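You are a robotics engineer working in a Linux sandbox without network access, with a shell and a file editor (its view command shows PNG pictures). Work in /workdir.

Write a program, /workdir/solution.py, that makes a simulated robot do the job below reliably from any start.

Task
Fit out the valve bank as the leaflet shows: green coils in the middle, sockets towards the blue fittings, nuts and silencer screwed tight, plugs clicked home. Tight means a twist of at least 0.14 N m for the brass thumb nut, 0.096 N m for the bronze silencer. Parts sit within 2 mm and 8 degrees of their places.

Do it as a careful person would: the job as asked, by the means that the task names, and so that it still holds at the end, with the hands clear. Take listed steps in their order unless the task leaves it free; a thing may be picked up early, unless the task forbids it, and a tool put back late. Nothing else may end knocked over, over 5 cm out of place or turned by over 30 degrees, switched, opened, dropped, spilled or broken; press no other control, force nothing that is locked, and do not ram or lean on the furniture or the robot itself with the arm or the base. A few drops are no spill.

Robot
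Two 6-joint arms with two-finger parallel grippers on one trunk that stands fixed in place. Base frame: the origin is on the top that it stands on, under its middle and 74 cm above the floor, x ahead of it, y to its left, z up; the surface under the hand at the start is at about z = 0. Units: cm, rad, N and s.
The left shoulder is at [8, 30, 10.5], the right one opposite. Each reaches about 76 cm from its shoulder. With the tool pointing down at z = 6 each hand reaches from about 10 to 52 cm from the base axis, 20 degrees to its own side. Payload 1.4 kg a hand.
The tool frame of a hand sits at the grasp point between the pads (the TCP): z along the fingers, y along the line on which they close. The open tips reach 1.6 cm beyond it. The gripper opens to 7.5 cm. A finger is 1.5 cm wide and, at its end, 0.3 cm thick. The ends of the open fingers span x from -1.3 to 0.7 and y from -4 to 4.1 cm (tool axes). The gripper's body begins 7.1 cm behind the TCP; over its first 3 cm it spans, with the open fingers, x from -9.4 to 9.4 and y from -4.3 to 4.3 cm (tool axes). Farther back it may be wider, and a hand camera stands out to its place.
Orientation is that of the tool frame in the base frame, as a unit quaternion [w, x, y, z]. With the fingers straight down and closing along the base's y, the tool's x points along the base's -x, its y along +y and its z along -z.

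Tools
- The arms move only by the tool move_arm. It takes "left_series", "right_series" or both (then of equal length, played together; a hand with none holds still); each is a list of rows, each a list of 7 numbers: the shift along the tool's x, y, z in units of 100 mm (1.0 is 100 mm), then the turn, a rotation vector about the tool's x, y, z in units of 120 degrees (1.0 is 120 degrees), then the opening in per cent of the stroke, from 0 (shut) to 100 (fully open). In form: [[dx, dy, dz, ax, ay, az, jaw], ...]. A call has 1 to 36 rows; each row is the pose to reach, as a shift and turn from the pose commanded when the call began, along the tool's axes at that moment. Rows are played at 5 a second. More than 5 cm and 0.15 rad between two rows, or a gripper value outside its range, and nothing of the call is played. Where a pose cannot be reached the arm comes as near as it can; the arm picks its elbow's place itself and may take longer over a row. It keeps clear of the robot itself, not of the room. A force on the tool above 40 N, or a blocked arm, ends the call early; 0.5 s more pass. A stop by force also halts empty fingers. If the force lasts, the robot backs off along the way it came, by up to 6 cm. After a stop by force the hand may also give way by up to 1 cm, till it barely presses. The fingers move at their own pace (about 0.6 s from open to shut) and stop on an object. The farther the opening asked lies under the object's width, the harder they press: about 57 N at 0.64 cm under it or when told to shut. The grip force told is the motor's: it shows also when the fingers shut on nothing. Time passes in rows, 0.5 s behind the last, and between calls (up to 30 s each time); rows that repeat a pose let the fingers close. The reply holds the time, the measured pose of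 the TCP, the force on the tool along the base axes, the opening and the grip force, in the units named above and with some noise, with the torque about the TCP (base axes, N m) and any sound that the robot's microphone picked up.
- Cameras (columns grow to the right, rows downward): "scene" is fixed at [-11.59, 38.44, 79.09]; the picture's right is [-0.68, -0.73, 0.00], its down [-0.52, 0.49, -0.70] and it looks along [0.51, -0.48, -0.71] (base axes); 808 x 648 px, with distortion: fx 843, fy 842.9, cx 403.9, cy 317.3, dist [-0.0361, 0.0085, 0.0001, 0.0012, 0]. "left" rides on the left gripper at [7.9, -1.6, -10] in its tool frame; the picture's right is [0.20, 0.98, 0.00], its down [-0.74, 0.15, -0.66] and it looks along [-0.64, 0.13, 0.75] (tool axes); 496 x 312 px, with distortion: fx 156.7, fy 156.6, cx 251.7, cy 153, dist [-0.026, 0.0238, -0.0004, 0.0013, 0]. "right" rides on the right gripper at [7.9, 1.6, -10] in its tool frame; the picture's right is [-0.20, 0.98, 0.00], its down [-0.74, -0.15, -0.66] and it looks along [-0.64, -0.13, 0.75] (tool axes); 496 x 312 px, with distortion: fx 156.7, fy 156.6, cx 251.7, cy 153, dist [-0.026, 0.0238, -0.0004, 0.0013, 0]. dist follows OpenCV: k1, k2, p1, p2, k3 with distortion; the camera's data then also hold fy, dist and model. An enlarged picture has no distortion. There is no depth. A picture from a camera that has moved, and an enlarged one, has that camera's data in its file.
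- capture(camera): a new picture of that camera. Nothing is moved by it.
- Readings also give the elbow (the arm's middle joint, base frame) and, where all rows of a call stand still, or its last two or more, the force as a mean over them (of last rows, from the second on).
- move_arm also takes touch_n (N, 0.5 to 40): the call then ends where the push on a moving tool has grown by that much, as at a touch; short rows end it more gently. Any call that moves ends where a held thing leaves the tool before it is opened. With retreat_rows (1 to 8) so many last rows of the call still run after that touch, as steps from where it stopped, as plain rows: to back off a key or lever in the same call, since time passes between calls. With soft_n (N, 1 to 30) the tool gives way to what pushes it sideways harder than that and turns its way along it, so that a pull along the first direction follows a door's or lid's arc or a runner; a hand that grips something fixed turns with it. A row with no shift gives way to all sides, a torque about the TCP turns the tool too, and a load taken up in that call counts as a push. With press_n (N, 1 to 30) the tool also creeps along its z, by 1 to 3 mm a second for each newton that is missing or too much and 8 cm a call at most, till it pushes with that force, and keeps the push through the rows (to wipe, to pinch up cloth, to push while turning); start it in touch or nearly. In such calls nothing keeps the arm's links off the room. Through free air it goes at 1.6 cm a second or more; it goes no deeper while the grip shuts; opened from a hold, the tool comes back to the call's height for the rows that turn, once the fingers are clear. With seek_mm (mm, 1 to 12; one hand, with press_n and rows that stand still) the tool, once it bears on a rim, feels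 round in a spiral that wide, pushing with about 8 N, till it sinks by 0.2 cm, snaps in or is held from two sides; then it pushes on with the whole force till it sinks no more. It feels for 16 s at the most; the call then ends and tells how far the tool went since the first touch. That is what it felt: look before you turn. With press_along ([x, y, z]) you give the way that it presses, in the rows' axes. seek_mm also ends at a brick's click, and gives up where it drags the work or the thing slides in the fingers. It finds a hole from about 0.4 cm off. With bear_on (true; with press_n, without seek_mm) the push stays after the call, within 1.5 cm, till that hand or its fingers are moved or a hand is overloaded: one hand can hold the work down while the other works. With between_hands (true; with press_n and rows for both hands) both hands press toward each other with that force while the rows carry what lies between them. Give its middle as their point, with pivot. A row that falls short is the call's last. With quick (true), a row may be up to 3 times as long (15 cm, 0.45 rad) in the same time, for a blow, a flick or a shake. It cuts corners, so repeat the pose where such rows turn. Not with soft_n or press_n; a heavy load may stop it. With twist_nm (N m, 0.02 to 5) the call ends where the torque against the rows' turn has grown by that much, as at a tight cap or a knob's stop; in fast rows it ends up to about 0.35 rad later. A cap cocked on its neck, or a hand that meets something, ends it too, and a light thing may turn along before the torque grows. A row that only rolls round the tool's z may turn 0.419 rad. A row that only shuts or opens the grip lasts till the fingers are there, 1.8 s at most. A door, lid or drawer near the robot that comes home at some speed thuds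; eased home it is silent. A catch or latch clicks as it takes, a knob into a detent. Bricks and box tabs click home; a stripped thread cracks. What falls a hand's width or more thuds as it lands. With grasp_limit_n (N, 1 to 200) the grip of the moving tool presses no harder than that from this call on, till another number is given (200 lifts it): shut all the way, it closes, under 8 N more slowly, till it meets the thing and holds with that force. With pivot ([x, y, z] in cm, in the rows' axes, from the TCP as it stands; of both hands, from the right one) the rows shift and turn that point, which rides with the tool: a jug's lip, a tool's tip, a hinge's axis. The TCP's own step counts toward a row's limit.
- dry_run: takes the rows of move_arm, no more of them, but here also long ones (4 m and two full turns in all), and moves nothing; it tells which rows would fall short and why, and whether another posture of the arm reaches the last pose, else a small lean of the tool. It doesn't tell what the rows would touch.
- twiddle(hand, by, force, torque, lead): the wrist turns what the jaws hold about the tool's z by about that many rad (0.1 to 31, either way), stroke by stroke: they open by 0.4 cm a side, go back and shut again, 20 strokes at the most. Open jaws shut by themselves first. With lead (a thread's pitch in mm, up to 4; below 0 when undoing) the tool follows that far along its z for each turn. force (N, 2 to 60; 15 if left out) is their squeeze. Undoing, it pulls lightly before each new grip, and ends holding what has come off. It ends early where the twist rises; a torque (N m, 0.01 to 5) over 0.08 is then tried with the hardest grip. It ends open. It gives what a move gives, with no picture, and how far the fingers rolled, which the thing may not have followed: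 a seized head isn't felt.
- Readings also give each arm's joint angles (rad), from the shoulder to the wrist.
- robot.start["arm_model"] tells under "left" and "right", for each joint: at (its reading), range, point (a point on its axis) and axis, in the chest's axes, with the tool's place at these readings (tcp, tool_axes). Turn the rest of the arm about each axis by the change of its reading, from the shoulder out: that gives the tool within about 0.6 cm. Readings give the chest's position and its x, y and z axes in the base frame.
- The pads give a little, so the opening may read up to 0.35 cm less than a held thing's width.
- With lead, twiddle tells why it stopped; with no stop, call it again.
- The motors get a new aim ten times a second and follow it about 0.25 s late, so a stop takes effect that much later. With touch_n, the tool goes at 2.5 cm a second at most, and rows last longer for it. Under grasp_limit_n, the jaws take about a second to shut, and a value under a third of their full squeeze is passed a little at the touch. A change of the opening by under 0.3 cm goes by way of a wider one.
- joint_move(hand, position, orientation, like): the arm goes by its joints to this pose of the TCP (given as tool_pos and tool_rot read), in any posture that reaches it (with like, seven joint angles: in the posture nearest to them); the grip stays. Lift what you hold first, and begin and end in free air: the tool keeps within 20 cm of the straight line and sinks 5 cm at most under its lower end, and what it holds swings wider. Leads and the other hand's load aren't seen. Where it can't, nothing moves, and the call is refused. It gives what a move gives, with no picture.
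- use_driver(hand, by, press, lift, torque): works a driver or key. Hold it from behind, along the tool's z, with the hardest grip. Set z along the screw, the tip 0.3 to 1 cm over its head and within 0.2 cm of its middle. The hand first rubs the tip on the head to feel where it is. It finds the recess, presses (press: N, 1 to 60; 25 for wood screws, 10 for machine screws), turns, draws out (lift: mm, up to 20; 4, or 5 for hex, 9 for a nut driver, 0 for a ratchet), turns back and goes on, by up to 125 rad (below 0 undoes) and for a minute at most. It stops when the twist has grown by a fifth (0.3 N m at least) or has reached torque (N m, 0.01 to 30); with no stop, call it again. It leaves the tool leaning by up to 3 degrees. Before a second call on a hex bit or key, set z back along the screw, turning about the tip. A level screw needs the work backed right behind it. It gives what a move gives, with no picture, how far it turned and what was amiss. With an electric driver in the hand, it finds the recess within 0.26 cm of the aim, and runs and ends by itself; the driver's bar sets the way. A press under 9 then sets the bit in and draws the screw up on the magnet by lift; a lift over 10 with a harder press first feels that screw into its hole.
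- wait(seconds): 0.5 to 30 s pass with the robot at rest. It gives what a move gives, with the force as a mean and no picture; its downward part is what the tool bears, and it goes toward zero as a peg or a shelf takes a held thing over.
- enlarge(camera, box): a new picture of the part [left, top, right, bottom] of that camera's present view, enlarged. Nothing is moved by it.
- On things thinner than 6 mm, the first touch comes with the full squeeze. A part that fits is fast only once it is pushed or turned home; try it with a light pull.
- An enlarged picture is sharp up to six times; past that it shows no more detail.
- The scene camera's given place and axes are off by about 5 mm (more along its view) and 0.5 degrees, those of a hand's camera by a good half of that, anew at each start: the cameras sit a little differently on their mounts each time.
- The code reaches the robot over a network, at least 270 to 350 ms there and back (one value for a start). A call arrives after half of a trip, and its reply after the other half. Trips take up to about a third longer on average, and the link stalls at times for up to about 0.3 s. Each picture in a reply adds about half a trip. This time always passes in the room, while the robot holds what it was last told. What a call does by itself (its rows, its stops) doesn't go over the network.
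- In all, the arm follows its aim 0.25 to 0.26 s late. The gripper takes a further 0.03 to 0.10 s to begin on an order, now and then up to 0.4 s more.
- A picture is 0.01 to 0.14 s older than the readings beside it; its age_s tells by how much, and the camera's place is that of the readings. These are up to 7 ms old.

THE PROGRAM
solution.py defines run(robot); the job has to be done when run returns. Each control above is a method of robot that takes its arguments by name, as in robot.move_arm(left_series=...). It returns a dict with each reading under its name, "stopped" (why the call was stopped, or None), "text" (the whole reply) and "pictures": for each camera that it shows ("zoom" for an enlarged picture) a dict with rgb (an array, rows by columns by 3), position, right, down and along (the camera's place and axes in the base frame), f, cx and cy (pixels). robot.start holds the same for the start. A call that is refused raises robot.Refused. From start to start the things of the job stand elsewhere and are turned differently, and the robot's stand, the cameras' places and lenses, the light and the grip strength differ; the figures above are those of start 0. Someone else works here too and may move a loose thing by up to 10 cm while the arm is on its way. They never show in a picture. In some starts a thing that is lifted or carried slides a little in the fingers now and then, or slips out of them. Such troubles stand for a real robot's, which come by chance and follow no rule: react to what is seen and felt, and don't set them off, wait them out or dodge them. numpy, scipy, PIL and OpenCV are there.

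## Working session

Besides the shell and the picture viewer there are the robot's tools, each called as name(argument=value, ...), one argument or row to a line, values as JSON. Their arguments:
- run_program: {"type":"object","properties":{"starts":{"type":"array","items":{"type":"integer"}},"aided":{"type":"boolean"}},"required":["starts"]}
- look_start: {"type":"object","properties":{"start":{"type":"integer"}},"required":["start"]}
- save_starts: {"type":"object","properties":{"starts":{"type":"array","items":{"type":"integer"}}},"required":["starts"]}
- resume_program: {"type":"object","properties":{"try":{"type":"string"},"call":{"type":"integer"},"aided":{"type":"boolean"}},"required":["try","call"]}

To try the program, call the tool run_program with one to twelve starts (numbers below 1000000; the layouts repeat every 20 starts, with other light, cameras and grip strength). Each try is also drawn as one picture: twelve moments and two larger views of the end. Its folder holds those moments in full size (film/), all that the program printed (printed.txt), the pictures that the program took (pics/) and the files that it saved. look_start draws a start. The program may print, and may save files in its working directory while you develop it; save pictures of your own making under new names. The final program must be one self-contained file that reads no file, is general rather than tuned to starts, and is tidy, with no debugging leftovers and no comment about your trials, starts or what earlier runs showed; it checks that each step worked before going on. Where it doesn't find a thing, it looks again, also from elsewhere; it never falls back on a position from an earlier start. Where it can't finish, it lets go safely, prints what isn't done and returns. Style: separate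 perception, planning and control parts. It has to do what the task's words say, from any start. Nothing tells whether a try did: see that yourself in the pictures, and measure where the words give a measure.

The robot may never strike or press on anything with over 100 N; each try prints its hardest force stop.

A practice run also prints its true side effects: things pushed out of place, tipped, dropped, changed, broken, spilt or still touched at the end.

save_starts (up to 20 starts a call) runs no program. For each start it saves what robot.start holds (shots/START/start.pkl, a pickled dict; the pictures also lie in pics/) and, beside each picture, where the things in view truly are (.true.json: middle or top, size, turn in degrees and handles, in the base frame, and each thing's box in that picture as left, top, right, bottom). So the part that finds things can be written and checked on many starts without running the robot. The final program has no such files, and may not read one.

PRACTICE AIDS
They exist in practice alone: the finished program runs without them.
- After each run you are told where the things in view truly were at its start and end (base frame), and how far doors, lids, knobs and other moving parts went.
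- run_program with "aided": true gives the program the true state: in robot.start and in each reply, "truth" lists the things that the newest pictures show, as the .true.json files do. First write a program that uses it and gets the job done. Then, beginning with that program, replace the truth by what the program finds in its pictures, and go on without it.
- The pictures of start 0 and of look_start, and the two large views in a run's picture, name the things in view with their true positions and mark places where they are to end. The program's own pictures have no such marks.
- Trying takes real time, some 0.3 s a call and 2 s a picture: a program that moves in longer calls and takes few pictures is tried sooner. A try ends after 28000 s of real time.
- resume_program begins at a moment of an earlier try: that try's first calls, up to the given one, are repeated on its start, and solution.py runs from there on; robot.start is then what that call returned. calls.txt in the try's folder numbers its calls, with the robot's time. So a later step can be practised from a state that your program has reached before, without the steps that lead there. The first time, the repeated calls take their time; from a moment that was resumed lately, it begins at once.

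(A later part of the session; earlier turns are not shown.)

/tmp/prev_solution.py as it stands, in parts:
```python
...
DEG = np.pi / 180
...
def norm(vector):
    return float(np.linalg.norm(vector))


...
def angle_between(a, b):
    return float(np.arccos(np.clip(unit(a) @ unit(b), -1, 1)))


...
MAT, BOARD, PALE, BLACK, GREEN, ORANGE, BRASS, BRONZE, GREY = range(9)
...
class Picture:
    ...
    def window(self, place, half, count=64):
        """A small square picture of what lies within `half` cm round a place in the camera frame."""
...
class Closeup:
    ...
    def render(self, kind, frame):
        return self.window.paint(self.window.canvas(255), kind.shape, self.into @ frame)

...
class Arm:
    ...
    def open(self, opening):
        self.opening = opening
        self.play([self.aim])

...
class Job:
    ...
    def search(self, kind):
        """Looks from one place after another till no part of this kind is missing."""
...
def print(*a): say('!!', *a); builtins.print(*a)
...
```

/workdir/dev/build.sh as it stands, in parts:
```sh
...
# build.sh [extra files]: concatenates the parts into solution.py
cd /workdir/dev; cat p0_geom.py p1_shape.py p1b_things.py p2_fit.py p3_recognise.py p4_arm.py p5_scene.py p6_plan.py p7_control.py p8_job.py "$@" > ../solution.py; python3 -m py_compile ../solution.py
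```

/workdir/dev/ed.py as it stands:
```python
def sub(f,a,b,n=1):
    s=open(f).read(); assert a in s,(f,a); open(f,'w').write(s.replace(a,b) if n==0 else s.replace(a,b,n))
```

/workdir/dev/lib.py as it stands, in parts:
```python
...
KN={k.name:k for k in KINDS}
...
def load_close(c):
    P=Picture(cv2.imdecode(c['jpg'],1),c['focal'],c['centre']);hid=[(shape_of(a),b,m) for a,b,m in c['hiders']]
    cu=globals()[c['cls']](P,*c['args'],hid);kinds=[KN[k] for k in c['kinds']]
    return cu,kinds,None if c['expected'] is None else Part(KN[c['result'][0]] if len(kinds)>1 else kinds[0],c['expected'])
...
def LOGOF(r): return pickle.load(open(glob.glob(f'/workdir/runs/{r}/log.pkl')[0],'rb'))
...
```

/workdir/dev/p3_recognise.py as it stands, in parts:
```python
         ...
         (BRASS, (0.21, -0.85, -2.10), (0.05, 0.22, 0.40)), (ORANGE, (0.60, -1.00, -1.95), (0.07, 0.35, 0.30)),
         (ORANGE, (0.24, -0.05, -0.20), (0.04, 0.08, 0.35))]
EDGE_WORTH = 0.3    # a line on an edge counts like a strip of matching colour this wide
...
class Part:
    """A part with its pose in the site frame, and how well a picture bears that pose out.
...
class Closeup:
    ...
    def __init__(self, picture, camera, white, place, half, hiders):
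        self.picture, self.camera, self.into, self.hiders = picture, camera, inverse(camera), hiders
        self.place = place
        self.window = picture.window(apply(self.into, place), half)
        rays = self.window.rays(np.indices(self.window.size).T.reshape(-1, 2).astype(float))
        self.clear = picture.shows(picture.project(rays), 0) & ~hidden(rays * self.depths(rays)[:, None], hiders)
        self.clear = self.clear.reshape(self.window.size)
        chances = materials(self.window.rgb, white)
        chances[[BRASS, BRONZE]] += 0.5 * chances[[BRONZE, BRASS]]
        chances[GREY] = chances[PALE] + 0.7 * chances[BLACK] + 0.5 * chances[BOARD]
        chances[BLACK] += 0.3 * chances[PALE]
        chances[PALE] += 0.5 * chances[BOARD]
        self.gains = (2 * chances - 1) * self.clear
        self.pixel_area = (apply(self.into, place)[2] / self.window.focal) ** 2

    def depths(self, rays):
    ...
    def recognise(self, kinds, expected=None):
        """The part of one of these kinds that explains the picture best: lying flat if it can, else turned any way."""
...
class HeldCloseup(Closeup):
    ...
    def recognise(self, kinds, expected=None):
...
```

```bash
cd /workdir/dev; cat z_dev.py mock.py lg.sh ed.py
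```

```text
# ---- development only
import pickle, time, traceback, builtins
np.set_printoptions(precision=2, suppress=True, linewidth=200)
LOG = {'calls': [], 'close': [], 'truth': {}, 'marks': []}
OUT = open('log.txt', 'w')
def say(*a): builtins.print('%d %.0f' % (len(LOG['calls']), LOG.get('t', 0)), *a, file=OUT, flush=True)
class Spy:
    def __init__(s, r): s.r = r; s.start = r.start; s.Refused = r.Refused; s.npic = 0
    def __getattr__(s, n):
        def f(**k):
            r = getattr(s.r, n)(**k); LOG['t'] = r.get('t', LOG.get('t', 0))
            LOG['calls'].append((n, k, {a: b for a, b in r.items() if a != 'pictures'}))
            if 'truth' in r: LOG['truth'] = r['truth']
            if r.get('stopped') or 'press_n' in k or (n != 'enlarge' and words(r)): say('  >', n, {a: b for a, b in k.items() if 'series' not in a}, '|', (r.get('stopped') or '').replace('; the commanded pose is now the measured one', ''), '|', words(r))
            return r
        return f
def words(r):
    return ' / '.join(l for l in r['text'].split('\n') if l.strip() and 'joints allow' not in l and not l.startswith('stopped') and not any(l.startswith(p) for p in ('left_', 'right_', 'chest', 't:')))[:400]
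def tag(sh):
    for k in KINDS:
        if sh is k.shape: return k.name
    return 'board' if sh is BOARD_SHAPE else round(2 * abs(sh.solids[0][0][0, 1]), 2)
def spy_closeup(cls):
    init, rec = Closeup.__init__, cls.recognise
    def recognise(s, kinds, expected=None):
        t = time.process_time(); r = rec(s, kinds, expected); P = s.picture
        LOG['close'].append(dict(call=len(LOG['calls']), cls=cls.__name__, jpg=cv2.imencode('.jpg', P.rgb, [1, 96])[1], focal=P.focal, centre=P.centre, args=s.args, hiders=[(tag(a), b, c) for a, b, c in s.hiders],
            kinds=[k.name for k in kinds], expected=expected and expected.frame, result=(r.kind.name, r.frame, r.likely, r.support), truth=LOG['truth']))
        e = gap(r.frame, expected.frame) if expected else None
        say(cls.__name__, len(LOG['close']) - 1, r.kind.name, int(r.likely) + int(r.sure), r.middle, 'tilt %.0f' % (angle_between(r.frame[:3, 2], Z) / DEG), np.array([r.match, r.support]), ('moved', r.middle - expected.middle, e[3:] / DEG) if expected else '')
        return r
    cls.recognise = recognise
_init = Closeup.__init__
def init(s, picture, camera, white, place, half, hiders): s.args = (camera, white, place, half); _init(s, picture, camera, white, place, half, hiders)
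Closeup.__init__ = init; spy_closeup(Closeup); spy_closeup(HeldCloseup); spy_closeup(SeatCloseup)
_locate = Eye.locate
_fe = fit_edges
def fit_edges(shape, frame, pictures, *a, **k):
    r = _fe(shape, frame, pictures, *a, **k)
    if shape is BOARD_SHAPE and (len(pictures) > 1 or r.support > LOG['fit'].support): LOG['fit'] = r
    return r
def locate(s, pictures):
    LOG['fit'] = Fit(inverse(s.camera)); T = s.arm.tool; ok = _locate(s, pictures); f = LOG.pop('fit'); a, n, e = f.support, f.count, gap(inverse(s.mount @ f.frame), T); say('locate', s.arm.side, ok, '%.2f' % a, n, e[:3], e[3:] / DEG, 'at', s.arm.tool[:3, 3]); return ok
Eye.locate = locate
_play = Arm.play
def play(s, aims, **o):
    q0 = s.joints; a0 = s.aim; r = _play(s, aims, **o); LOG['marks'].append((len(LOG['calls']), s.side, q0, s.linkage.solve(np.array([a0, *aims])), s.joints, s.tool, r[s.side + '_wrist_force'], s.width)); return r
Arm.play = play
def dev(main):
    def run(robot):
        t = time.process_time()
        try: main(Spy(robot))
        except BaseException as e:
            say(traceback.format_exc()); builtins.print(traceback.format_exc()[-200:])
        say('cpu', time.process_time() - t); pickle.dump(LOG, open('log.pkl', 'wb'))
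    return run
KN = {k.name: k for k in KINDS}
def pk(p): return p and (p.kind.name, p.frame)
def upk(p): return p and Part(KN[p[0]], p[1])
def save(job, name):
    sc = job.scene
    st = dict(call=len(LOG['calls']), loose=[pk(p) for p in sc.loose], fitted=[pk(p) for p in sc.fitted], leaflet=sc.leaflet, bare=np.packbits(sc.bare), posts=sc.posts, start=LOG['start'], site=LOG.get('site', 0), done=[s.name for s in job.done],
              arms=[dict(cal={k: v for k, v in vars(a.calibration).items() if k != 'linkage'}, arm=dict(read=a.read, posture=a.posture, aim=a.aim, opening=a.opening, width=a.width, parked=a.parked), held=pk(a.held), failures=a.failures,
                         eye={k: getattr(a.eye, k) for k in ('told_mount', 'mount', 'white', 'size', 'located')}) for a in job.arms])
    LOG.setdefault('states', {})[name] = st; say('STATE', name); pickle.dump(LOG['states'], open('states.pkl', 'wb'))
def keep_start(robot): LOG['start'] = {k: v for k, v in robot.start.items() if k not in ('pictures', 'truth', 'text')}
def restore(robot, st):
    job = Job.__new__(Job); job.robot = robot; sc = job.scene = Scene(); LOG['start'] = st['start']
    sc.loose, sc.fitted = [upk(p) for p in st['loose']], [upk(p) for p in st['fitted']]
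    sc.leaflet, sc.leaflet_found, sc.posts = st['leaflet'], True, st['posts']; sc.bare = np.unpackbits(st['bare']).reshape(MAP_SIZE) > 0
    job.arms = []; job.started = None; job.route = None; job.tries = 0; job.done = [s for s in STEPS if s.name in st.get('done', [])]
    for side, s in zip(('left', 'right'), st['arms']):
        a = Arm.__new__(Arm); a.robot, a.side, a.failures, a.snapped = robot, side, [], False; a.linkage = Linkage(st['start'], side); a.calibration = Calibration(a.linkage, np.eye(4))
        vars(a.calibration).update(s['cal']); vars(a).update(s['arm']); a.held = upk(s['held'])
        a.eye = Eye.__new__(Eye); vars(a.eye).update(s['eye'], robot=robot, arm=a, scene=sc); job.arms.append(a)
    return job
def true_of(job, kind, place):
    """the true middle, in the site frame, of the part of this kind nearest to the place"""
    T = LOG['truth'] or []
    for t in T:
        if t['name'] == 'valve board': LOG['site'] = np.array([t['centre'][0] - 5.5, t['centre'][1], 0])
        if t['name'] == 'valve manifold': LOG['site'] = np.array([t['centre'][0] + .2, t['centre'][1], 0]) if 'site' not in LOG else LOG['site']
    c = [(np.array(t['centre']) - LOG.get('site', 0), t['tilt'], t['yaw']) for t in T if t['name'].split()[-1] == kind.name.split()[-1]]
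    return min(c, key=lambda t: norm(t[0] - place), default=None)
def resume(robot, run, name):
    st = pickle.load(open(f'/workdir/runs/{run}/states.pkl', 'rb'))[name]; job = restore(robot, st); LOG['truth'] = robot.start.get('truth')
    LOG['site'] = st.get('site', 0); return job

import builtins
def print(*a): say('!!', *a); builtins.print(*a)
def spy_job(name, after):
    f = getattr(Job, name)
    def g(job, *a, **k):
        r = f(job, *a, **k); after(job, r, *a); return r
    setattr(Job, name, g)
def held_truth(job, arm):
    est = apply(arm.tool, arm.held.middle); t = true_of(job, arm.held.kind, est)
    return ('est', est) + (('err', est - t[0], 'tilt', t[1], 'yaw', t[2]) if t else ())
def stock(job):
    out = []
    for p in job.scene.loose:
        t = true_of(job, p.kind, p.middle); out.append('%s %s %.0f e%.1f' % (p.kind.name[:3], p.middle.round(0), angle_between(p.frame[:3, 2], Z) / DEG, norm(t[0] - p.middle) if t else -1))
    return out
spy_job('survey', lambda job, r: (say('survey missing', [job.missing(k) for k in KINDS], 'leaflet', job.scene.leaflet[:2, 3], stock(job)), save(job, 'survey')))
spy_job('pick', lambda job, r, part, arm, grasp: say('# picked', arm.side, part.kind.name, part.middle, 'lean %.0f' % (angle_between((part.frame @ grasp.frame)[:3, 2], -Z) / DEG), 'w', arm.width, *held_truth(job, arm)))
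spy_job('line_up', lambda job, r, arm, target, h, tol: say('# lined', target[:3, 3], 'lean %.0f' % (angle_between(r[:3, 2], -Z) / DEG), *held_truth(job, arm)))
spy_job('look_at_held', lambda job, r, arm, target: say('height %.2f' % r, *held_truth(job, arm)))
spy_job('insert', lambda job, r, arm, step, target: say('# inserted', step.name, *held_truth(job, arm)))
spy_job('set_down', lambda job, r, arm, target: (say('# set down', target[:3, 3], 'tilt %.0f' % (angle_between(target[:3, 2], Z) / DEG)), save(job, 'down %d' % len(LOG['calls']))))
spy_job('put_aside', lambda job, r, arm: say('# put aside'))
spy_job('stroke', lambda job, r, arm, step, tool, first, last, *a: say('stroke %.1f %.1f' % (first, last), r, 'w', arm.gripped, 'off', gap(arm.tool, tool)[:3], true_of(job, step.kind, step.seat[:3, 3])))
spy_job('secure', lambda job, r, step: (say('# DONE', step.name, true_of(job, step.kind, apply(step.seat, step.kind.shape.middle))), save(job, step.name)))
spy_job('recover', lambda job, r, step: (say('# recovered; missing', [job.missing(k) for k in KINDS]), save(job, 'rec %d' % len(LOG['calls'])) if not job.started and not any(a.held for a in job.arms) else 0))
_fast = Arm.holds_fast
def holds_fast(s):
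    n = len(LOG['marks']); z = s.tool[2, 3]; r = _fast(s); say('# fast', r, '%.2f' % (LOG['marks'][n][5][2, 3] - z)); return r
Arm.holds_fast = holds_fast
_pick = Route.pick
def rpick(s, frame, preferred=None):
    t = time.process_time(); r = _pick(s, frame, preferred); say('route', s.part.middle, 'cost %.2f' % r[0], r[1] and r[1].side, 'cpu %.1f' % (time.process_time() - t)); return r
Route.pick = rpick
whole = run
def go_on(job, steps=None):
    for step in steps or STEPS:
        if step not in job.done and not job.complete(step): break
    job.withdraw(); print('done', len(job.done))
@dev
def run(robot):
    keep_start(robot); LOG['truth'] = robot.start.get('truth'); true_of(None, NUT, 0); whole(robot)
import os,sys
os.environ['OPENBLAS_NUM_THREADS']='1'
os.makedirs('/tmp/mock',exist_ok=True); os.chdir('/tmp/mock')
import glob,pickle,json,random
exec(compile(open('/workdir/solution.py').read(),'/workdir/solution.py','exec'))
REF=pickle.load(open('/workdir/runs/009_start14/states.pkl','rb'))['coil 4']
def layout(n):
    T={}
    for f in glob.glob(f'/workdir/shots/{n}/pics/*.true.json'):
        d=json.load(open(f)); d=d if isinstance(d,list) else d['things']
        for t in d: T[t['name'],tuple(t['centre'])]=t
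    T=list(T.values()); parts=[]
    site=[np.array([t['centre'][0]+dx,t['centre'][1]+dy,0]) for nm,dx,dy in (('valve board',-5.5,0),('valve manifold',.7,0),('grey work shirt',-3.4,44.6),('blue work shirt',-2.2,-46.3)) for t in T if t['name']==nm][0]
    for t in T:
        k=[k for k in KINDS if all(w in t['name'] for w in k.name.split())]
        if k:
            k=k[0]; R=turn(Z*(t['yaw']+90)*DEG)@turn((X if k.folds==1 else Y)*t['tilt']*DEG); parts.append(Part(k,pose(R,np.array(t['centre'])-site-R@k.shape.middle),1,.8,1))
    for k in KINDS:
        while sum(p.kind is k for p in parts)<k.count: parts.append(Part(k,k.set_down(np.eye(3),Terrain(type('S',(Scene,),{})() if 0 else mk(parts)).spots(k.shape.radius+1)[3]),1,.8,1))
    l=[t for t in T if 'leaflet' in t['name']]
    return site,parts,shift(*(np.array(l[0]['centre'])-site-(6.9,0,0))[:2]) if l else shift(22,0)
def mk(parts):
    s=Scene(); s.loose=parts; return s
GH,GB,GM=pickle.load(open('/workdir/dev/boxes2.pkl','rb')); GU=np.array([p for p in itertools.product((-1,-.33,.33,1),repeat=3) if (np.abs(p)==1).sum()>=2])
GH=[(b[0],apply(pose(turn(b[7:10]),b[1:4]),GU*b[4:7]),b[10]) for b in GH]; GB=[(b[0],pose(turn(b[7:10]),b[1:4]),np.array(b[4:7])) for b in GB]
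def guard(q,w,L,qo,Lo):
    F=L.frames(q); O=Lo.frames(qo); P=np.vstack([apply(F[k],p+w/2*j*Y) for k,p,j in GH]); d=9
    for k,T,h in GB:
        for Fs in ([shift(*L.foot),shift(*Lo.foot)] if k=='base' else [shift()] if k=='trunk' else [F[k],O[k]]):
            e=np.abs(apply(inverse(Fs@T),P))-h; d=min(d,(np.linalg.norm(np.maximum(e,0),axis=-1)+np.minimum(e.max(-1),0)).min())
    return d-GM
class Refused(Exception): pass
class Mock:
    Refused=Refused
    def __init__(s,n,faults):
        s.start=pickle.load(open(f'/workdir/shots/{n}/start.pkl','rb')); s.site,s.parts,s.leaflet=layout(n); s.t=0; s.faults=faults; s.rng=random.Random(n); s.hits={}
        s.cmd={h:pose(Rotation.from_quat(np.roll(s.start[h+'_tool_rot'],-1)).as_matrix(),s.start[h+'_tool_pos']) for h in('left','right')}; s.at=dict(s.cmd)
        s.w={h:7.5 for h in s.cmd}; s.held={h:None for h in s.cmd}; s.link={h:Linkage(s.start,h) for h in s.cmd}; s.turned={}
    def reply(s,stopped=None,heard=None):
        r={'t':s.t,'stopped':stopped,'text':''}
        if heard: r['heard']=heard
        for h in s.cmd: r.update({h+'_tool_pos':s.at[h][:3,3],h+'_tool_rot':np.roll(Rotation.from_matrix(s.at[h][:3,:3]).as_quat(),1),h+'_gripper_width':s.w[h],h+'_joint angles':[0]*7,h+'_wrist_force':[0]*3})
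        return r
    def tool(s,h): return shift(*-s.site)@s.at[h]
    def joint_move(s,hand,**k): s.cmd[hand]=s.at[hand]; s.t+=1; return s.reply()
    def enlarge(s,**k): return {}
    def seat(s,p): return next((st for st in STEPS if st.kind is p.kind and norm((p.frame-st.seat)[:2,3])<.4 and (p.frame-st.seat)[2,3]<st.depth),None)
    def move_arm(s,left_series=None,right_series=None,quick=False,press_n=0,twist_nm=0,seek_mm=0,grasp_limit_n=0):
        h,rows=('left',left_series) if left_series else ('right',right_series); c0=prev=s.cmd[h]; stopped=heard=None; s.t+=.8+10*bool(seek_mm)
        if not 0<len(rows)<=36 or press_n>30: raise Refused('rows')
        aims=[c0@pose(turn(np.array(r[3:6])*120*DEG),np.array(r[:3])*10) for r in rows]
        for a,b in zip([c0]+aims,aims):
            g=gap(b,a)
            if norm(g[:3])>5*(1+2*quick) or norm(g[3:])>.15*(1+2*quick): raise Refused('row too long %s'%g)
        for r,a in zip(rows,aims):
            s.t+=.2; s.cmd[h]=s.at[h]=a; q=s.link[h].solve(a); jaw=r[6]*.075
            if s.link[h].room(q)<-.01: s.note('out of range %s'%np.argmin(np.minimum(q-s.link[h].low,s.link[h].high-q)),-s.link[h].room(q))
            s.note('guard',-guard(q*((-1,1,1,1,-1,-1) if h=='left' else 1),s.w[h],s.link['right'],s.link['left'].solve(s.at['left']) if h=='right' else s.link['right'].solve(s.at['right'])*(-1,1,1,1,-1,-1),s.link['left']))
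            if s.held[h]:
                p,f=s.held[h]; p.frame=s.tool(h)@f; st=s.seat(p) or s.turned.get(p,[None])[0]
                if st:
                    z=(p.frame-st.seat)[2,3]
                    if st.torque and (p in s.turned or z<st.catch+.05):
                        t=s.turned.setdefault(p,[st,0]); t[1]+=wrap(heading(prev[:3,0])-heading(a[:3,0])); want=max(st.catch-t[1]*.02,0)
                        if t[1]*.02>st.catch and twist_nm: stopped='twist'; t[1]=st.catch/.02
                    elif st.catch and not st.torque and (press_n or p in s.turned): want=0; heard=None if p in s.turned else 'snap'; s.turned[p]=[st,0]
                    else: want=max(z,st.catch)
                    s.at[h]=shift(z=want-z)@a; p.frame=s.tool(h)@f
                elif s.faults and p.middle[2]>6 and s.rng.random()<.002*s.faults:
                    if s.rng.random()<.5: s.held[h]=p,spin(Y*s.rng.uniform(-.3,.3))@f
                    else:
                        s.held[h]=None; s.w[h]=0; p.frame=p.kind.set_down(s.rng.choice([R for up in p.kind.rests[:2] for R in p.kind.turned_up(up,.4)]),s.rng.choice(Terrain(mk([q for q in s.parts if q is not p])).spots(p.kind.shape.radius+.3))); stopped='left the tool'
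                if s.held[h] and jaw>s.w[h]: s.held[h]=None
            if not s.held[h]:
                near=[p for p in s.parts if p.kind.shape.distance(apply(inverse(p.frame)@s.tool(h),[[0,0,1.3]]))[0]<.5]
                if jaw==0 and s.w[h]>0 and near: p=near[0]; s.held[h]=p,inverse(s.tool(h))@p.frame; s.w[h]=float(np.ptp(apply(s.held[h][1],p.kind.shape.solids[-1 if p.kind is SILENCER else 0][0])[:,1]))
                else: s.w[h]=jaw
            pts=apply(s.tool(h),hand_points(round(s.w[h]-JAW_PLAY+.2,1)) if s.w[h]>1.5 and not s.held[h] else hand_points(round(s.w[h]+.3,1)))
            for nm,sh,fr in [(p.kind.name,p.kind.shape,p.frame) for p in s.parts if not(s.held[h] and p is s.held[h][0]) and norm(p.middle-s.tool(h)[:3,3])<16]+[('board',BOARD_SHAPE,shift()),('leaflet',LEAFLET_SHAPE,s.leaflet)]:
                d=sh.distance(apply(inverse(fr),pts)).min()
                if d<-.02: s.note('hit '+nm,-d)
            prev=a
            if stopped: break
        return s.reply(stopped,heard)
    def note(s,k,v):
        if v>-.3: s.note2(k,v); say('NOTE',k,v,[s.link[h].solve(s.at[h]) for h in s.at],[s.tool(h)[:3,3] for h in s.at])
    def note2(s,k,v): k=(len(JOB[0].done),k); s.hits[k]=max(s.hits.get(k,-9),round(float(v),2))
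JOB=[]
_ji=Job.__init__
def ji(j,r): JOB[:]=[j]; _ji(j,r); j.scene.bare=np.unpackbits(REF['bare']).reshape(MAP_SIZE)>0; j.leaflet_poses=M.leaflet[None]; j.leaflet_votes=np.zeros(1)
Job.__init__=ji
read_picture=lambda r:(None,None); find_board=lambda a,b:(shift(*M.site),1)
cp=lambda p,sure=True: Part(p.kind,p.frame.copy(),1,.8,1)
free=lambda: [p for p in M.parts if not any(x and x[0] is p for x in M.held.values())]
def look(e,*z):
    e.located=True; M.t+=.6*(1+len(z))
    if M.faults and z and not e.arm.held and M.rng.random()<.05*M.faults:
        c=[p for p in free() if not M.seat(p) and norm(p.middle-z[0][0])<1]
        if c: c[0].frame=c[0].kind.set_down(c[0].frame[:3,:3],M.rng.choice(Terrain(mk(M.parts)).spots(c[0].kind.shape.radius+.3)))
    return [None]*len(z)
def closeup(e,kinds,place,picture=None,expected=None):
    c=[p for p in free() if p.kind in kinds and norm(p.middle-place)<1.5]; return cp(c[0]) if c else Part(kinds[0],shift(*place))
Eye.look=look; Eye.find_mount=Eye.map_mat=lambda e:0; Eye.leaflet_evidence=lambda e,f:np.ones(1); Eye.closeup=closeup
Eye.seated_part=lambda e,p: closeup(e,[p.kind],p.middle)
Eye.held_part=lambda e,picture=None: Part(e.arm.held.kind,M.held[e.arm.side][1],1,.8*(M.rng.random()>.02*M.faults),1) if M.held[e.arm.side] else Part(e.arm.held.kind,shift())
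Eye.is_gone=lambda e,p: norm(p.middle-e.arm.tool[:3,3])<25 and not closeup(e,[p.kind],p.middle).sure
Eye.strays=lambda e,kinds,*a: [p.middle for p in free() if p.kind in kinds and norm((p.middle-e.arm.tool[:3,3])[:2])<25 and all(norm(p.middle-q.middle)>1 for q in e.scene.loose+e.scene.fitted)]
faults=float(sys.argv[1])
for n in map(int,sys.argv[2:]):
    M=Mock(n,faults); OUT=open(f'log{n}.txt','w'); LOG.update(calls=[],close=[],marks=[]); t=time.process_time(); run(M); OUT.close(); L=open(f'log{n}.txt').read()
    builtins.print('==',n,'t %.0f cpu %.0f'%(M.t,time.process_time()-t),'done',len(JOB[0].done),'downs',L.count('# set down'),'aside',L.count('# put aside'),'cost>2:',sorted({l.split('cost ')[1][:4] for l in L.split('\n') if 'route' in l and float(l.split('cost ')[1].split()[0])>3})[-3:],M.hits,flush=True)
#!/bin/bash
# lg.sh RUN [extra grep -v pattern]
sed 's/array//g; s/np.float64//g; s/  */ /g' /workdir/runs/$1/log.txt | grep -v "locate .* True\|STATE${2:+\\|$2}" | cut -c1-200
def sub(f,a,b,n=1):
    s=open(f).read(); assert a in s,(f,a); open(f,'w').write(s.replace(a,b) if n==0 else s.replace(a,b,n))
```

```bash
cd /workdir/dev; cat lib.py cv.py; ls ../runs | tail -30; grep -h '!!' ../runs/02[3-6]*/log.txt | cut -c1-160
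```

```text
import os
os.environ['OPENBLAS_NUM_THREADS']='1'
import glob,pickle,time,sys,json
exec(compile(''.join(open(f).read() for f in sorted(glob.glob('/workdir/dev/p[0-9]*.py'),key=lambda f:f.replace('_','!'))),'all','exec'))
np.set_printoptions(precision=2,suppress=True,linewidth=170)
def draw(pic,items,k=1,hiders=(),gam=1):
    im=cv2.resize(np.uint8(255*(pic.rgb[...,::-1]/255.)**gam),None,fx=k,fy=k,interpolation=cv2.INTER_CUBIC)
    for sh,fr in items:
        P,T=seen_lines(sh,fr,hiders)
        a=(pic.project(apply(fr,P-.04*T))+.5)*k-.5;b=(pic.project(apply(fr,P+.04*T))+.5)*k-.5
        for u,v in zip(a,b):
            if abs(u).max()<5000: cv2.line(im,tuple((u*16).astype(int)),tuple((v*16).astype(int)),(255,0,255),1,cv2.LINE_AA,4)
    return im
def rpose(r,h):
    w,x,y,z=r[h+'_tool_rot']
    return pose(Rotation.from_quat([x,y,z,w]).as_matrix(),r[h+'_tool_pos'])
def sheet(ims,n,f='/workdir/v/a.png'):
    ims=list(ims)
    while len(ims)%n: ims.append(ims[0]*0)
    cv2.imwrite(f,np.vstack([np.hstack(ims[i:i+n]) for i in range(0,len(ims),n)]))
def RP(d): return read_picture({'pictures':{'zoom':d}})
KN={k.name:k for k in KINDS}
def shape_of(t): return KN[t].shape if t in KN else BOARD_SHAPE if t=='board' else gripper_shape(t)
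def load_close(c):
    P=Picture(cv2.imdecode(c['jpg'],1),c['focal'],c['centre']);hid=[(shape_of(a),b,m) for a,b,m in c['hiders']]
    cu=globals()[c['cls']](P,*c['args'],hid);kinds=[KN[k] for k in c['kinds']]
    return cu,kinds,None if c['expected'] is None else Part(KN[c['result'][0]] if len(kinds)>1 else kinds[0],c['expected'])
PAL=np.array([[90,120,60],[140,180,200],[230,230,230],[0,0,0],[0,200,0],[0,120,255],[0,220,220],[60,90,150],[128,128,128],[255,0,255]],np.uint8)
def panel(cu,part,size=250,label=''):
    W=cu.picture.window(apply(cu.into,cu.place),cu.pixel_area**.5*32*apply(cu.into,cu.place)[2]/norm(apply(cu.into,cu.place)),size)
    im=draw(W,[(part.kind.shape,cu.into@part.frame)] if part else [],1,cu.hiders,.7);cv2.putText(im,label,(3,16),0,.5,(255,255,255),1);return im
def classes(cu,size=250):
    g=cu.gains;return cv2.resize(PAL[np.where(g.max(0)>-.4,g[:8].argmax(0),9)]//np.where(cu.clear,1,2)[...,None].astype(np.uint8),(size,size),interpolation=0)
def LOGOF(r): return pickle.load(open(glob.glob(f'/workdir/runs/{r}/log.pkl')[0],'rb'))
class NoRobot: pass
def offline(run,name):
    src=open('/workdir/dev/z_dev.py').read();g=globals();g['LOG']={}
    exec(src[src.index('def pk(p)'):src.index('def true_of')],g)
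    return restore(NoRobot(),pickle.load(open(f'/workdir/runs/{run}/states.pkl','rb'))[name])
from lib import *
ims=[]
for a in sys.argv[1:]:
    r,idx=a.split(':'); L=LOGOF(r)
    for i in map(int,idx.split(',')):
        c=L['close'][i]; cu,kinds,ex=load_close(c); res=Part(KN[c['result'][0]],c['result'][1])
        ims.append(np.vstack([panel(cu,None,220,'%s %d'%(r[-2:],i)),panel(cu,res,220),classes(cu,220)]))
sheet(ims,len(ims))
018_start14
019_start14
020_start14
021_start0
021_start12
021_start14
021_start5
021_start8
021_start9
022_start12
022_start5
022_start8
022_start9
023_start12
023_start3
023_start8
023_start9
024_start9
025_start0
025_start3
025_start5
025_start9
026_start20
026_start22
026_start29
026_start30
026_start33
026_start36
026_start37
026_start39
253 459 !! nut 2: the nut is not where it was
589 1144 !! plug 3: the right arm did not get there: it fell short
594 1154 !! plug 3: the right arm did not get there: it fell short
606 1177 !! plug 3: the right arm did not get there: it fell short
611 1187 !! plug 3: the right arm did not get there: it fell short
681 1310 !! plug 4: the right arm did not get there: it fell short
686 1319 !! plug 4: the right arm did not get there: it fell short
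691 1328 !! plug 4: the right arm did not get there: it fell short
699 1343 !! plug 4: the right arm did not get there: it fell short
704 1353 !! plug 4: the right arm did not get there: it fell short
712 1371 !! plug 4: the right arm did not get there: it fell short
836 1613 !! The valve bank is fitted out.
555 1137 !! plug 1: the plug does not sit as it should
774 1541 !! The valve bank is fitted out.
268 512 !! nut 2: the nut looks different each time
562 1184 !! plug 1: the plug looks different each time
774 1572 !! The valve bank is fitted out.
576 1126 !! plug 3: the right arm did not get there: it fell short
581 1135 !! plug 3: the right arm did not get there: it fell short
631 1222 !! plug 4: the right arm did not get there: it fell short
636 1230 !! plug 4: the right arm did not get there: it fell short
646 1253 !! plug 4: the left arm did not get there: it fell short
651 1261 !! plug 4: the left arm did not get there: stopped in row 2 (left hand): the arm was blocked (arm near the other arm); the commanded pose is now the me
655 1266 !! plug 4: the left arm did not get there: it fell short
663 1284 !! plug 4: the right arm did not get there: it fell short
672 1303 !! plug 4: the left arm did not get there: it fell short
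677 1318 !! plug 4: the right arm did not get there: it fell short
685 1338 !! plug 4: the left arm did not get there: it fell short
689 1351 !! plug 4: the right arm did not get there: it fell short
698 1368 !! plug 4: the left arm did not get there: it fell short
707 1387 !! plug 4: the right arm did not get there: it fell short
717 1414 !! plug 4: the right arm did not get there: it fell short
721 1422 !! Not done: plug 4, silencer.
117 220 !! coil 2: the green coil does not go into its seat
311 602 !! nut 2: the nut is not where it was
787 1611 !! The valve bank is fitted out.
62 132 !! coil 1: the black coil looks different each time
93 178 !! coil 1: the black coil does not sit as it should
103 203 !! coil 1: no hand can take the black coil
107 208 !! coil 1: no black coil is found that a hand can take
111 214 !! coil 1: no black coil is found that a hand can take
115 220 !! coil 1: no black coil is found that a hand can take
119 227 !! coil 1: no black coil is found that a hand can take
123 233 !! coil 1: no black coil is found that a hand can take
127 239 !! coil 1: no black coil is found that a hand can take
131 245 !! coil 1: no black coil is found that a hand can take
135 251 !! coil 1: no black coil is found that a hand can take
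139 257 !! coil 1: no black coil is found that a hand can take
143 263 !! coil 1: no black coil is found that a hand can take
148 274 !! Not done: coil 1, coil 2, coil 3, coil 4, nut 1, nut 2, nut 3, nut 4, plug 1, plug 2, plug 3, plug 4, silencer.
610 1217 !! plug 4: the plug is not where it was
776 1577 !! The valve bank is fitted out.
591 1217 !! plug 3: the plug is not in the hand as it should be
793 1621 !! The valve bank is fitted out.
791 1572 !! The valve bank is fitted out.
779 1543 !! The valve bank is fitted out.
506 993 !! plug 1: the plug is not where it was
729 1381 !! silencer: the silencer is not in the hand as it should be
848 1646 !! The valve bank is fitted out.
963 1938 !! The valve bank is fitted out.
```

```bash
cd /workdir/dev; cat > s1.py <<'E'
from lib import *
for r in sorted(glob.glob('/workdir/runs/02[56]*')):
    for l in open(r+'/log.txt'):
        if 'Closeup' in l:
            import re
            m=re.search(r'(\w*Closeup) (\d+) (.*?) (\d) \[.*?\] tilt (\d+) \[\s*(\S+)\s+(\S+)\s*\]',l)
            if not m: print('??',l[:100]); continue
            cls,i,k,lv,t,ma,su=m.groups(); ma=float(ma); su=float(su)
            if 'moved' in l and (int(lv)<2 or ma<.45): print(r[-11:],cls,i,k,lv,'match',ma,'sup',su,l.split('moved')[1][:90].strip().replace('array',''))
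E
python3 s1.py | cut -c1-170
```

```text
026_start20 Closeup 16 black coil 2 match 0.39 sup 0.84 ', ([-0.05,  0.  ,  0.01]), ([-0.04,  0.19, -0.09]))
026_start20 HeldCloseup 19 black coil 2 match 0.4 sup 0.74 ', ([-0.01,  0.  ,  0.01]), ([ 0.01, -0.1 , -0.11]))
026_start20 SeatCloseup 20 black coil 2 match 0.33 sup 0.81 ', ([-0.06, -0.01, -0.04]), ([ 0.29, -0.15, -0.07]))
026_start20 HeldCloseup 43 black coil 1 match 0.18 sup 0.57 ', ([-0.08, -0.  ,  0.07]), ([ 0.24, -0.65, -0.43]))
026_start20 Closeup 53 nut 0 match 0.0 sup 0.0 ', ([0.  , 0.  , 0.69]), ([0.12, 0.09, 5.14]))
026_start22 Closeup 18 black coil 1 match 0.41 sup 0.35 ', ([ 1.79, -2.07,  1.69]), ([-17.52,   4.51, 175.11]))
026_start22 Closeup 19 black coil 1 match 0.42 sup 0.55 ', ([-0.02,  0.05, -1.33]), ([-3.34,  6.64,  0.88]))
026_start22 SeatCloseup 26 black coil 0 match 0.25 sup 0.26 ', ([-0.1 , -0.05, -0.08]), ([-1.63, -1.43,  3.28]))
026_start22 Closeup 29 black coil 2 match 0.4 sup 0.66 ', ([ 0.02, -1.23, -0.12]), ([-167.37,    4.83,   52.12]))
026_start29 Closeup 15 black coil 2 match 0.3 sup 0.83 ', ([-0.15, -0.06,  0.04]), ([ 0.25, -0.02,  0.61]))
026_start29 Closeup 77 plug 2 match 0.29 sup 0.9 ', ([-0.12,  0.2 ,  0.34]), ([7.38, 0.09, 1.7 ]))
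026_start29 Closeup 79 plug 0 match 0.0 sup 0.0 ', ([0. , 0. , 1.7]), ([ -0.11,  -0.19, -37.01]))
026_start30 HeldCloseup 24 green coil 2 match 0.41 sup 0.82 ', ([ 0.01, -0.01, -0.03]), ([-0.04,  0.34,  0.02]))
026_start30 HeldCloseup 25 green coil 2 match 0.38 sup 0.82 ', ([ 0., -0., -0.]), ([-0.04,  0.01, -0.03]))
026_start30 HeldCloseup 26 green coil 2 match 0.41 sup 0.76 ', ([-0.03,  0.02,  0.03]), ([ 0.12, -0.15, -0.06]))
026_start30 SeatCloseup 27 green coil 2 match 0.3 sup 0.83 ', ([0.03, 0.06, 0.14]), ([-0.23, -0.19, -0.03]))
026_start30 Closeup 67 plug 2 match 0.37 sup 0.77 ', ([-0.01, -0.11, -0.23]), ([ -98.55, -150.24,    2.88]))
026_start30 HeldCloseup 72 plug 0 match -0.44 sup 0.51 ', ([-0.24,  0.01,  0.14]), ([  0.65, -56.52,   0.52]))
026_start30 HeldCloseup 73 plug 0 match -0.48 sup 0.52 ', ([-0.23,  0.01,  0.14]), ([  0.81, -56.43,   0.38]))
026_start30 HeldCloseup 100 silencer 1 match 0.36 sup 0.62 ', ([ 0.06, -0.01,  0.01]), ([ 0.15, -0.27, -0.21]))
026_start33 HeldCloseup 85 plug 1 match -0.3 sup 0.72 ', ([ 0.24,  0.04, -0.1 ]), ([-0.4 , -4.4 ,  0.21]))
026_start33 HeldCloseup 89 plug 2 match 0.29 sup 0.79 ', ([ 0.09, -0.12,  0.33]), ([-0.22,  3.61,  0.41]))
026_start33 HeldCloseup 100 silencer 1 match 0.43 sup 0.59 ', ([-0.  ,  0.02,  0.03]), ([-0.88, -2.01, -0.77]))
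026_start36 HeldCloseup 41 black coil 2 match 0.33 sup 0.75 ', ([ 0.  ,  0.  , -0.01]), ([ 0.11,  0.05, -0.07]))
026_start36 HeldCloseup 42 black coil 1 match 0.27 sup 0.76 ', ([ 0.,  0., -0.]), ([-0.11, -0.01, -0.06]))
026_start36 HeldCloseup 43 black coil 2 match 0.33 sup 0.75 ', ([-0.03,  0.02,  0.03]), ([-0.18, -0.19, -0.27]))
026_start36 SeatCloseup 44 black coil 2 match 0.32 sup 0.79 ', ([0.01, 0.02, 0.14]), ([-0.35, -0.09,  0.1 ]))
026_start37 Closeup 55 plug 0 match 0.0 sup 0.0 ', ([0. , 0. , 1.7]), ([ 0.16, -0.02, -9.97]))
026_start37 Closeup 99 silencer 1 match 0.16 sup 0.59 ', ([-0.07, -0.28, -0.06]), ([-0.12,  0.45,  0.79]))
026_start37 HeldCloseup 100 silencer 0 match 0.25 sup 0.36 ', ([0.13, 0.09, 0.12]), ([  17.43, -166.19,   13.9 ]))
026_start37 HeldCloseup 101 silencer 0 match 0.25 sup 0.42 ', ([0.16, 0.05, 0.09]), ([  16.78, -165.65,   13.96]))
026_start37 Closeup 107 silencer 2 match 0.43 sup 0.62 ', ([-0.16,  0.01,  0.05]), ([-0.07,  0.27,  0.04]))
026_start37 HeldCloseup 108 silencer 1 match 0.19 sup 0.57 ', ([0.06, 0.02, 0.  ]), ([-0.29, -0.75, -0.84]))
026_start37 HeldCloseup 109 silencer 1 match 0.35 sup 0.63 ', ([ 0.09,  0.03, -0.15]), ([0.55, 0.17, 0.25]))
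```

```bash
cd /workdir/dev; python3 cv.py 026_start30:72,27 026_start33:85 026_start29:77 026_start37:99,100,108 026_start20:43
```

```text
(no output)
```

View /workdir/v/a.png

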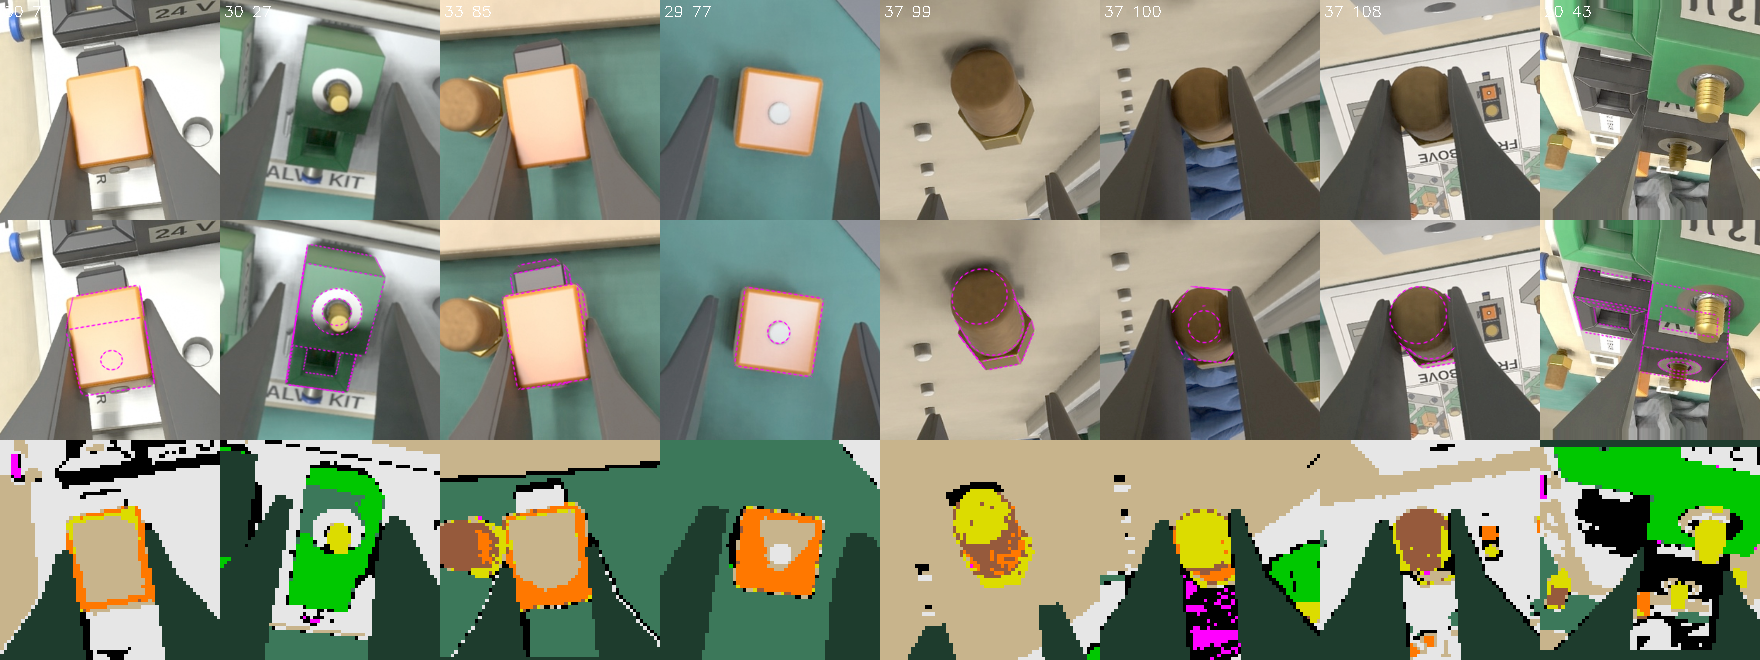

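```bash
cd /workdir/dev; cat > s2.py <<'E'
from lib import *
def feat(rgb,white):
    r,g,b=np.moveaxis(np.log((rgb+4.)/(white+4)),-1,0); return np.stack([r-g,b-g,(r+g+b)/3],-1)
for r,idx in (('026_start30',[72,27]),('026_start33',[85]),('026_start29',[77]),('026_start37',[99,100,108])):
    L=LOGOF(r)
    for i in idx:
        c=L['close'][i]; cu,kinds,ex=load_close(c); im=cu.render(ex.kind,ex.frame); col=ex.kind.colours[-1]
        m=cv2.erode(np.uint8((im==col)&cu.clear),np.ones((3,3)))>0; bad=m&(cu.gains[col]<0.3)
        f=feat(cu.window.rgb.astype(float),c['args'][1])
        print(r,i,ex.kind.name,'white',c['args'][1],m.sum(),bad.sum(),'rgb',np.median(cu.window.rgb[bad],0),'f',np.percentile(f[bad],[10,50,90],axis=0).T.round(2).tolist())
E
python3 s2.py
```

```text
026_start30 72 plug white [185.04 172.   137.97] 534 475 rgb [254. 219. 170.] f [[0.03, 0.08, 0.13], [-0.12, -0.04, 0.04], [0.19, 0.25, 0.29]]
026_start30 27 green coil white [180.02 171.09 143.89] 537 115 rgb [106. 157. 124.] f [[-0.47, -0.42, -0.41], [-0.09, -0.06, -0.04], [-0.5, -0.25, -0.2]]
026_start33 85 plug white [190.98 168.75 135.27] 492 363 rgb [255. 211. 167.] f [[0.03, 0.06, 0.13], [-0.03, -0.01, -0.01], [0.18, 0.23, 0.26]]
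026_start29 77 plug white [176.1  169.31 149.59] 393 149 rgb [237. 205. 189.] f [[0.06, 0.1, 0.15], [-0.03, 0.04, 0.06], [-0.63, 0.23, 0.27]]
026_start37 99 silencer white [184.77 170.1  140.13] 323 226 rgb [68. 46. 21.] f [[0.17, 0.28, 0.3], [-0.53, -0.48, -0.18], [-1.38, -1.32, -0.59]]
026_start37 100 silencer white [184.77 170.1  140.13] 245 229 rgb [59. 39. 16.] f [[0.27, 0.31, 0.34], [-0.66, -0.58, -0.38], [-1.84, -1.49, -1.2]]
026_start37 108 silencer white [185.93 170.54 138.53] 245 43 rgb [50. 39. 28.] f [[0.1, 0.13, 0.25], [-0.44, -0.12, -0.04], [-1.81, -1.38, -0.85]]
```

```bash
cd /workdir/dev; cat > e.py <<'E'
from ed import sub
sub('p3_recognise.py','''         (ORANGE, (0.24, -0.05, -0.20), (0.04, 0.08, 0.35))]''','''         (ORANGE, (0.24, -0.05, -0.20), (0.04, 0.08, 0.35)), (BRONZE, (0.29, -0.52, -1.45), (0.04, 0.09, 0.25))]''')
sub('p3_recognise.py','''        chances[PALE] += 0.5 * chances[BOARD]
''','''        chances[PALE] += 0.5 * chances[BOARD]
        glare = self.window.rgb.mean(axis=2) > 1.15 * white.mean()
        chances[ORANGE] += 0.45 * chances[BOARD] * glare
''')
E
python3 e.py; cat > s3.py <<'E'
from lib import *
for r in sys.argv[1:]:
    L=LOGOF(r)
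    for i,c in enumerate(L['close']):
        if c['kinds'][0].endswith('coil'): continue
        cu,kinds,ex=load_close(c); p=cu.recognise(kinds,ex); old=Part(KN[c['result'][0]],c['result'][1])
        d=norm(p.middle-old.middle); a=angle_between(p.frame[:3,2],old.frame[:3,2])/DEG
        if p.kind is not old.kind or d>.1 or a>3 or p.likely!=c['result'][2] or (p.likely and not p.sure): print(r,i,c['cls'],old.kind.name,p.kind.name,'d %.2f a %.0f'%(d,a),c['result'][2],p.likely,p.sure,'%.2f %.2f'%(p.match,p.support),flush=True)
E
(timeout 560 python3 s3.py 026_start30 026_start33 026_start20 > /tmp/a.txt & timeout 560 python3 s3.py 026_start37 026_start29 026_start39 > /tmp/b.txt; wait); cat /tmp/a.txt /tmp/b.txt
```

```text
026_start30 62 HeldCloseup plug plug d 0.13 a 0 True True True 0.69 0.57
026_start30 64 HeldCloseup plug plug d 0.17 a 1 True True True 0.71 0.55
026_start30 65 SeatCloseup plug plug d 0.12 a 0 True True True 0.71 0.69
026_start30 68 Closeup plug plug d 0.22 a 1 True True True 0.53 0.66
026_start30 71 Closeup plug plug d 0.41 a 3 True True True 0.72 0.72
026_start30 72 HeldCloseup plug plug d 0.52 a 80 False True False -0.03 0.58
026_start30 73 HeldCloseup plug plug d 0.55 a 82 False True False -0.05 0.61
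026_start30 82 HeldCloseup plug plug d 0.10 a 0 True True True 0.80 0.66
026_start30 84 HeldCloseup plug plug d 0.13 a 0 True True True 0.66 0.65
026_start30 91 HeldCloseup plug plug d 0.17 a 1 True True True 0.72 0.68
026_start30 92 HeldCloseup plug plug d 0.11 a 1 True True True 0.69 0.79
026_start30 96 HeldCloseup plug plug d 0.13 a 0 True True True 0.70 0.74
026_start33 13 Closeup plug plug d 0.20 a 1 True True True 0.50 0.69
026_start33 85 HeldCloseup plug plug d 0.51 a 2 True True False 0.12 0.71
026_start33 93 HeldCloseup plug plug d 0.31 a 1 True True True 0.57 0.73
026_start33 94 HeldCloseup plug plug d 0.24 a 1 True True True 0.84 0.66
026_start33 100 HeldCloseup silencer silencer d 0.17 a 2 True True True 0.55 0.61
026_start20 3 Closeup plug plug d 0.09 a 3 True True False 0.39 0.63
026_start20 7 Closeup plug plug d 0.03 a 0 True True False 0.32 0.64
026_start20 8 Closeup nut nut d 0.11 a 0 True True True 0.54 0.64
026_start20 77 HeldCloseup plug plug d 0.11 a 2 True True True 0.68 0.75
026_start20 85 HeldCloseup plug plug d 0.13 a 1 True True True 0.70 0.67
026_start20 86 HeldCloseup plug plug d 0.17 a 1 True True True 0.69 0.67
026_start20 98 HeldCloseup plug plug d 0.16 a 0 True True True 0.74 0.72
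026_start20 99 HeldCloseup plug plug d 0.13 a 0 True True True 0.73 0.67
026_start37 9 Closeup nut nut d 0.15 a 0 False False False 0.02 0.13
026_start37 81 HeldCloseup plug plug d 0.15 a 1 True True True 0.79 0.65
026_start37 90 Closeup plug plug d 0.20 a 0 True True True 0.79 0.68
026_start37 93 HeldCloseup plug plug d 0.13 a 1 True True True 0.79 0.69
026_start37 99 Closeup silencer silencer d 0.05 a 1 True True False 0.44 0.59
026_start37 100 HeldCloseup silencer silencer d 0.18 a 167 False True False 0.36 0.56
026_start37 101 HeldCloseup silencer silencer d 0.17 a 166 False True False 0.36 0.55
026_start37 107 Closeup silencer silencer d 0.01 a 0 True True False 0.42 0.61
026_start37 108 HeldCloseup silencer silencer d 0.06 a 1 True True False 0.24 0.56
026_start37 109 HeldCloseup silencer silencer d 0.02 a 0 True True False 0.35 0.60
026_start37 110 Closeup silencer silencer d 0.34 a 0 True True True 0.49 0.63
026_start29 76 SeatCloseup plug plug d 0.19 a 1 True True True 0.70 0.68
026_start29 79 Closeup plug plug d 1.49 a 8 False True True 0.21 0.89
026_start29 87 HeldCloseup plug plug d 0.11 a 0 True True True 0.63 0.58
026_start29 92 HeldCloseup silencer silencer d 0.13 a 2 True True True 0.71 0.59
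026_start39 12 Closeup plug plug d 0.63 a 1 True True True 0.57 0.68
026_start39 82 Closeup plug plug d 0.09 a 6 True True True 0.61 0.63
```

```bash
cd /workdir/dev; ./lg.sh 025_start9 | sed -n '/DONE coil 1/,/DONE coil 2/p' | cut -c1-190; for r in ../runs/02[56]*; do echo $r $(grep -c seek_mm $r/log.txt); done
```

```text
../runs/025_start0 0
../runs/025_start3 0
../runs/025_start5 0
../runs/025_start9 0
../runs/026_start20 7
../runs/026_start22 0
../runs/026_start29 7
../runs/026_start30 4
../runs/026_start33 8
../runs/026_start36 7
../runs/026_start37 5
../runs/026_start39 5
```

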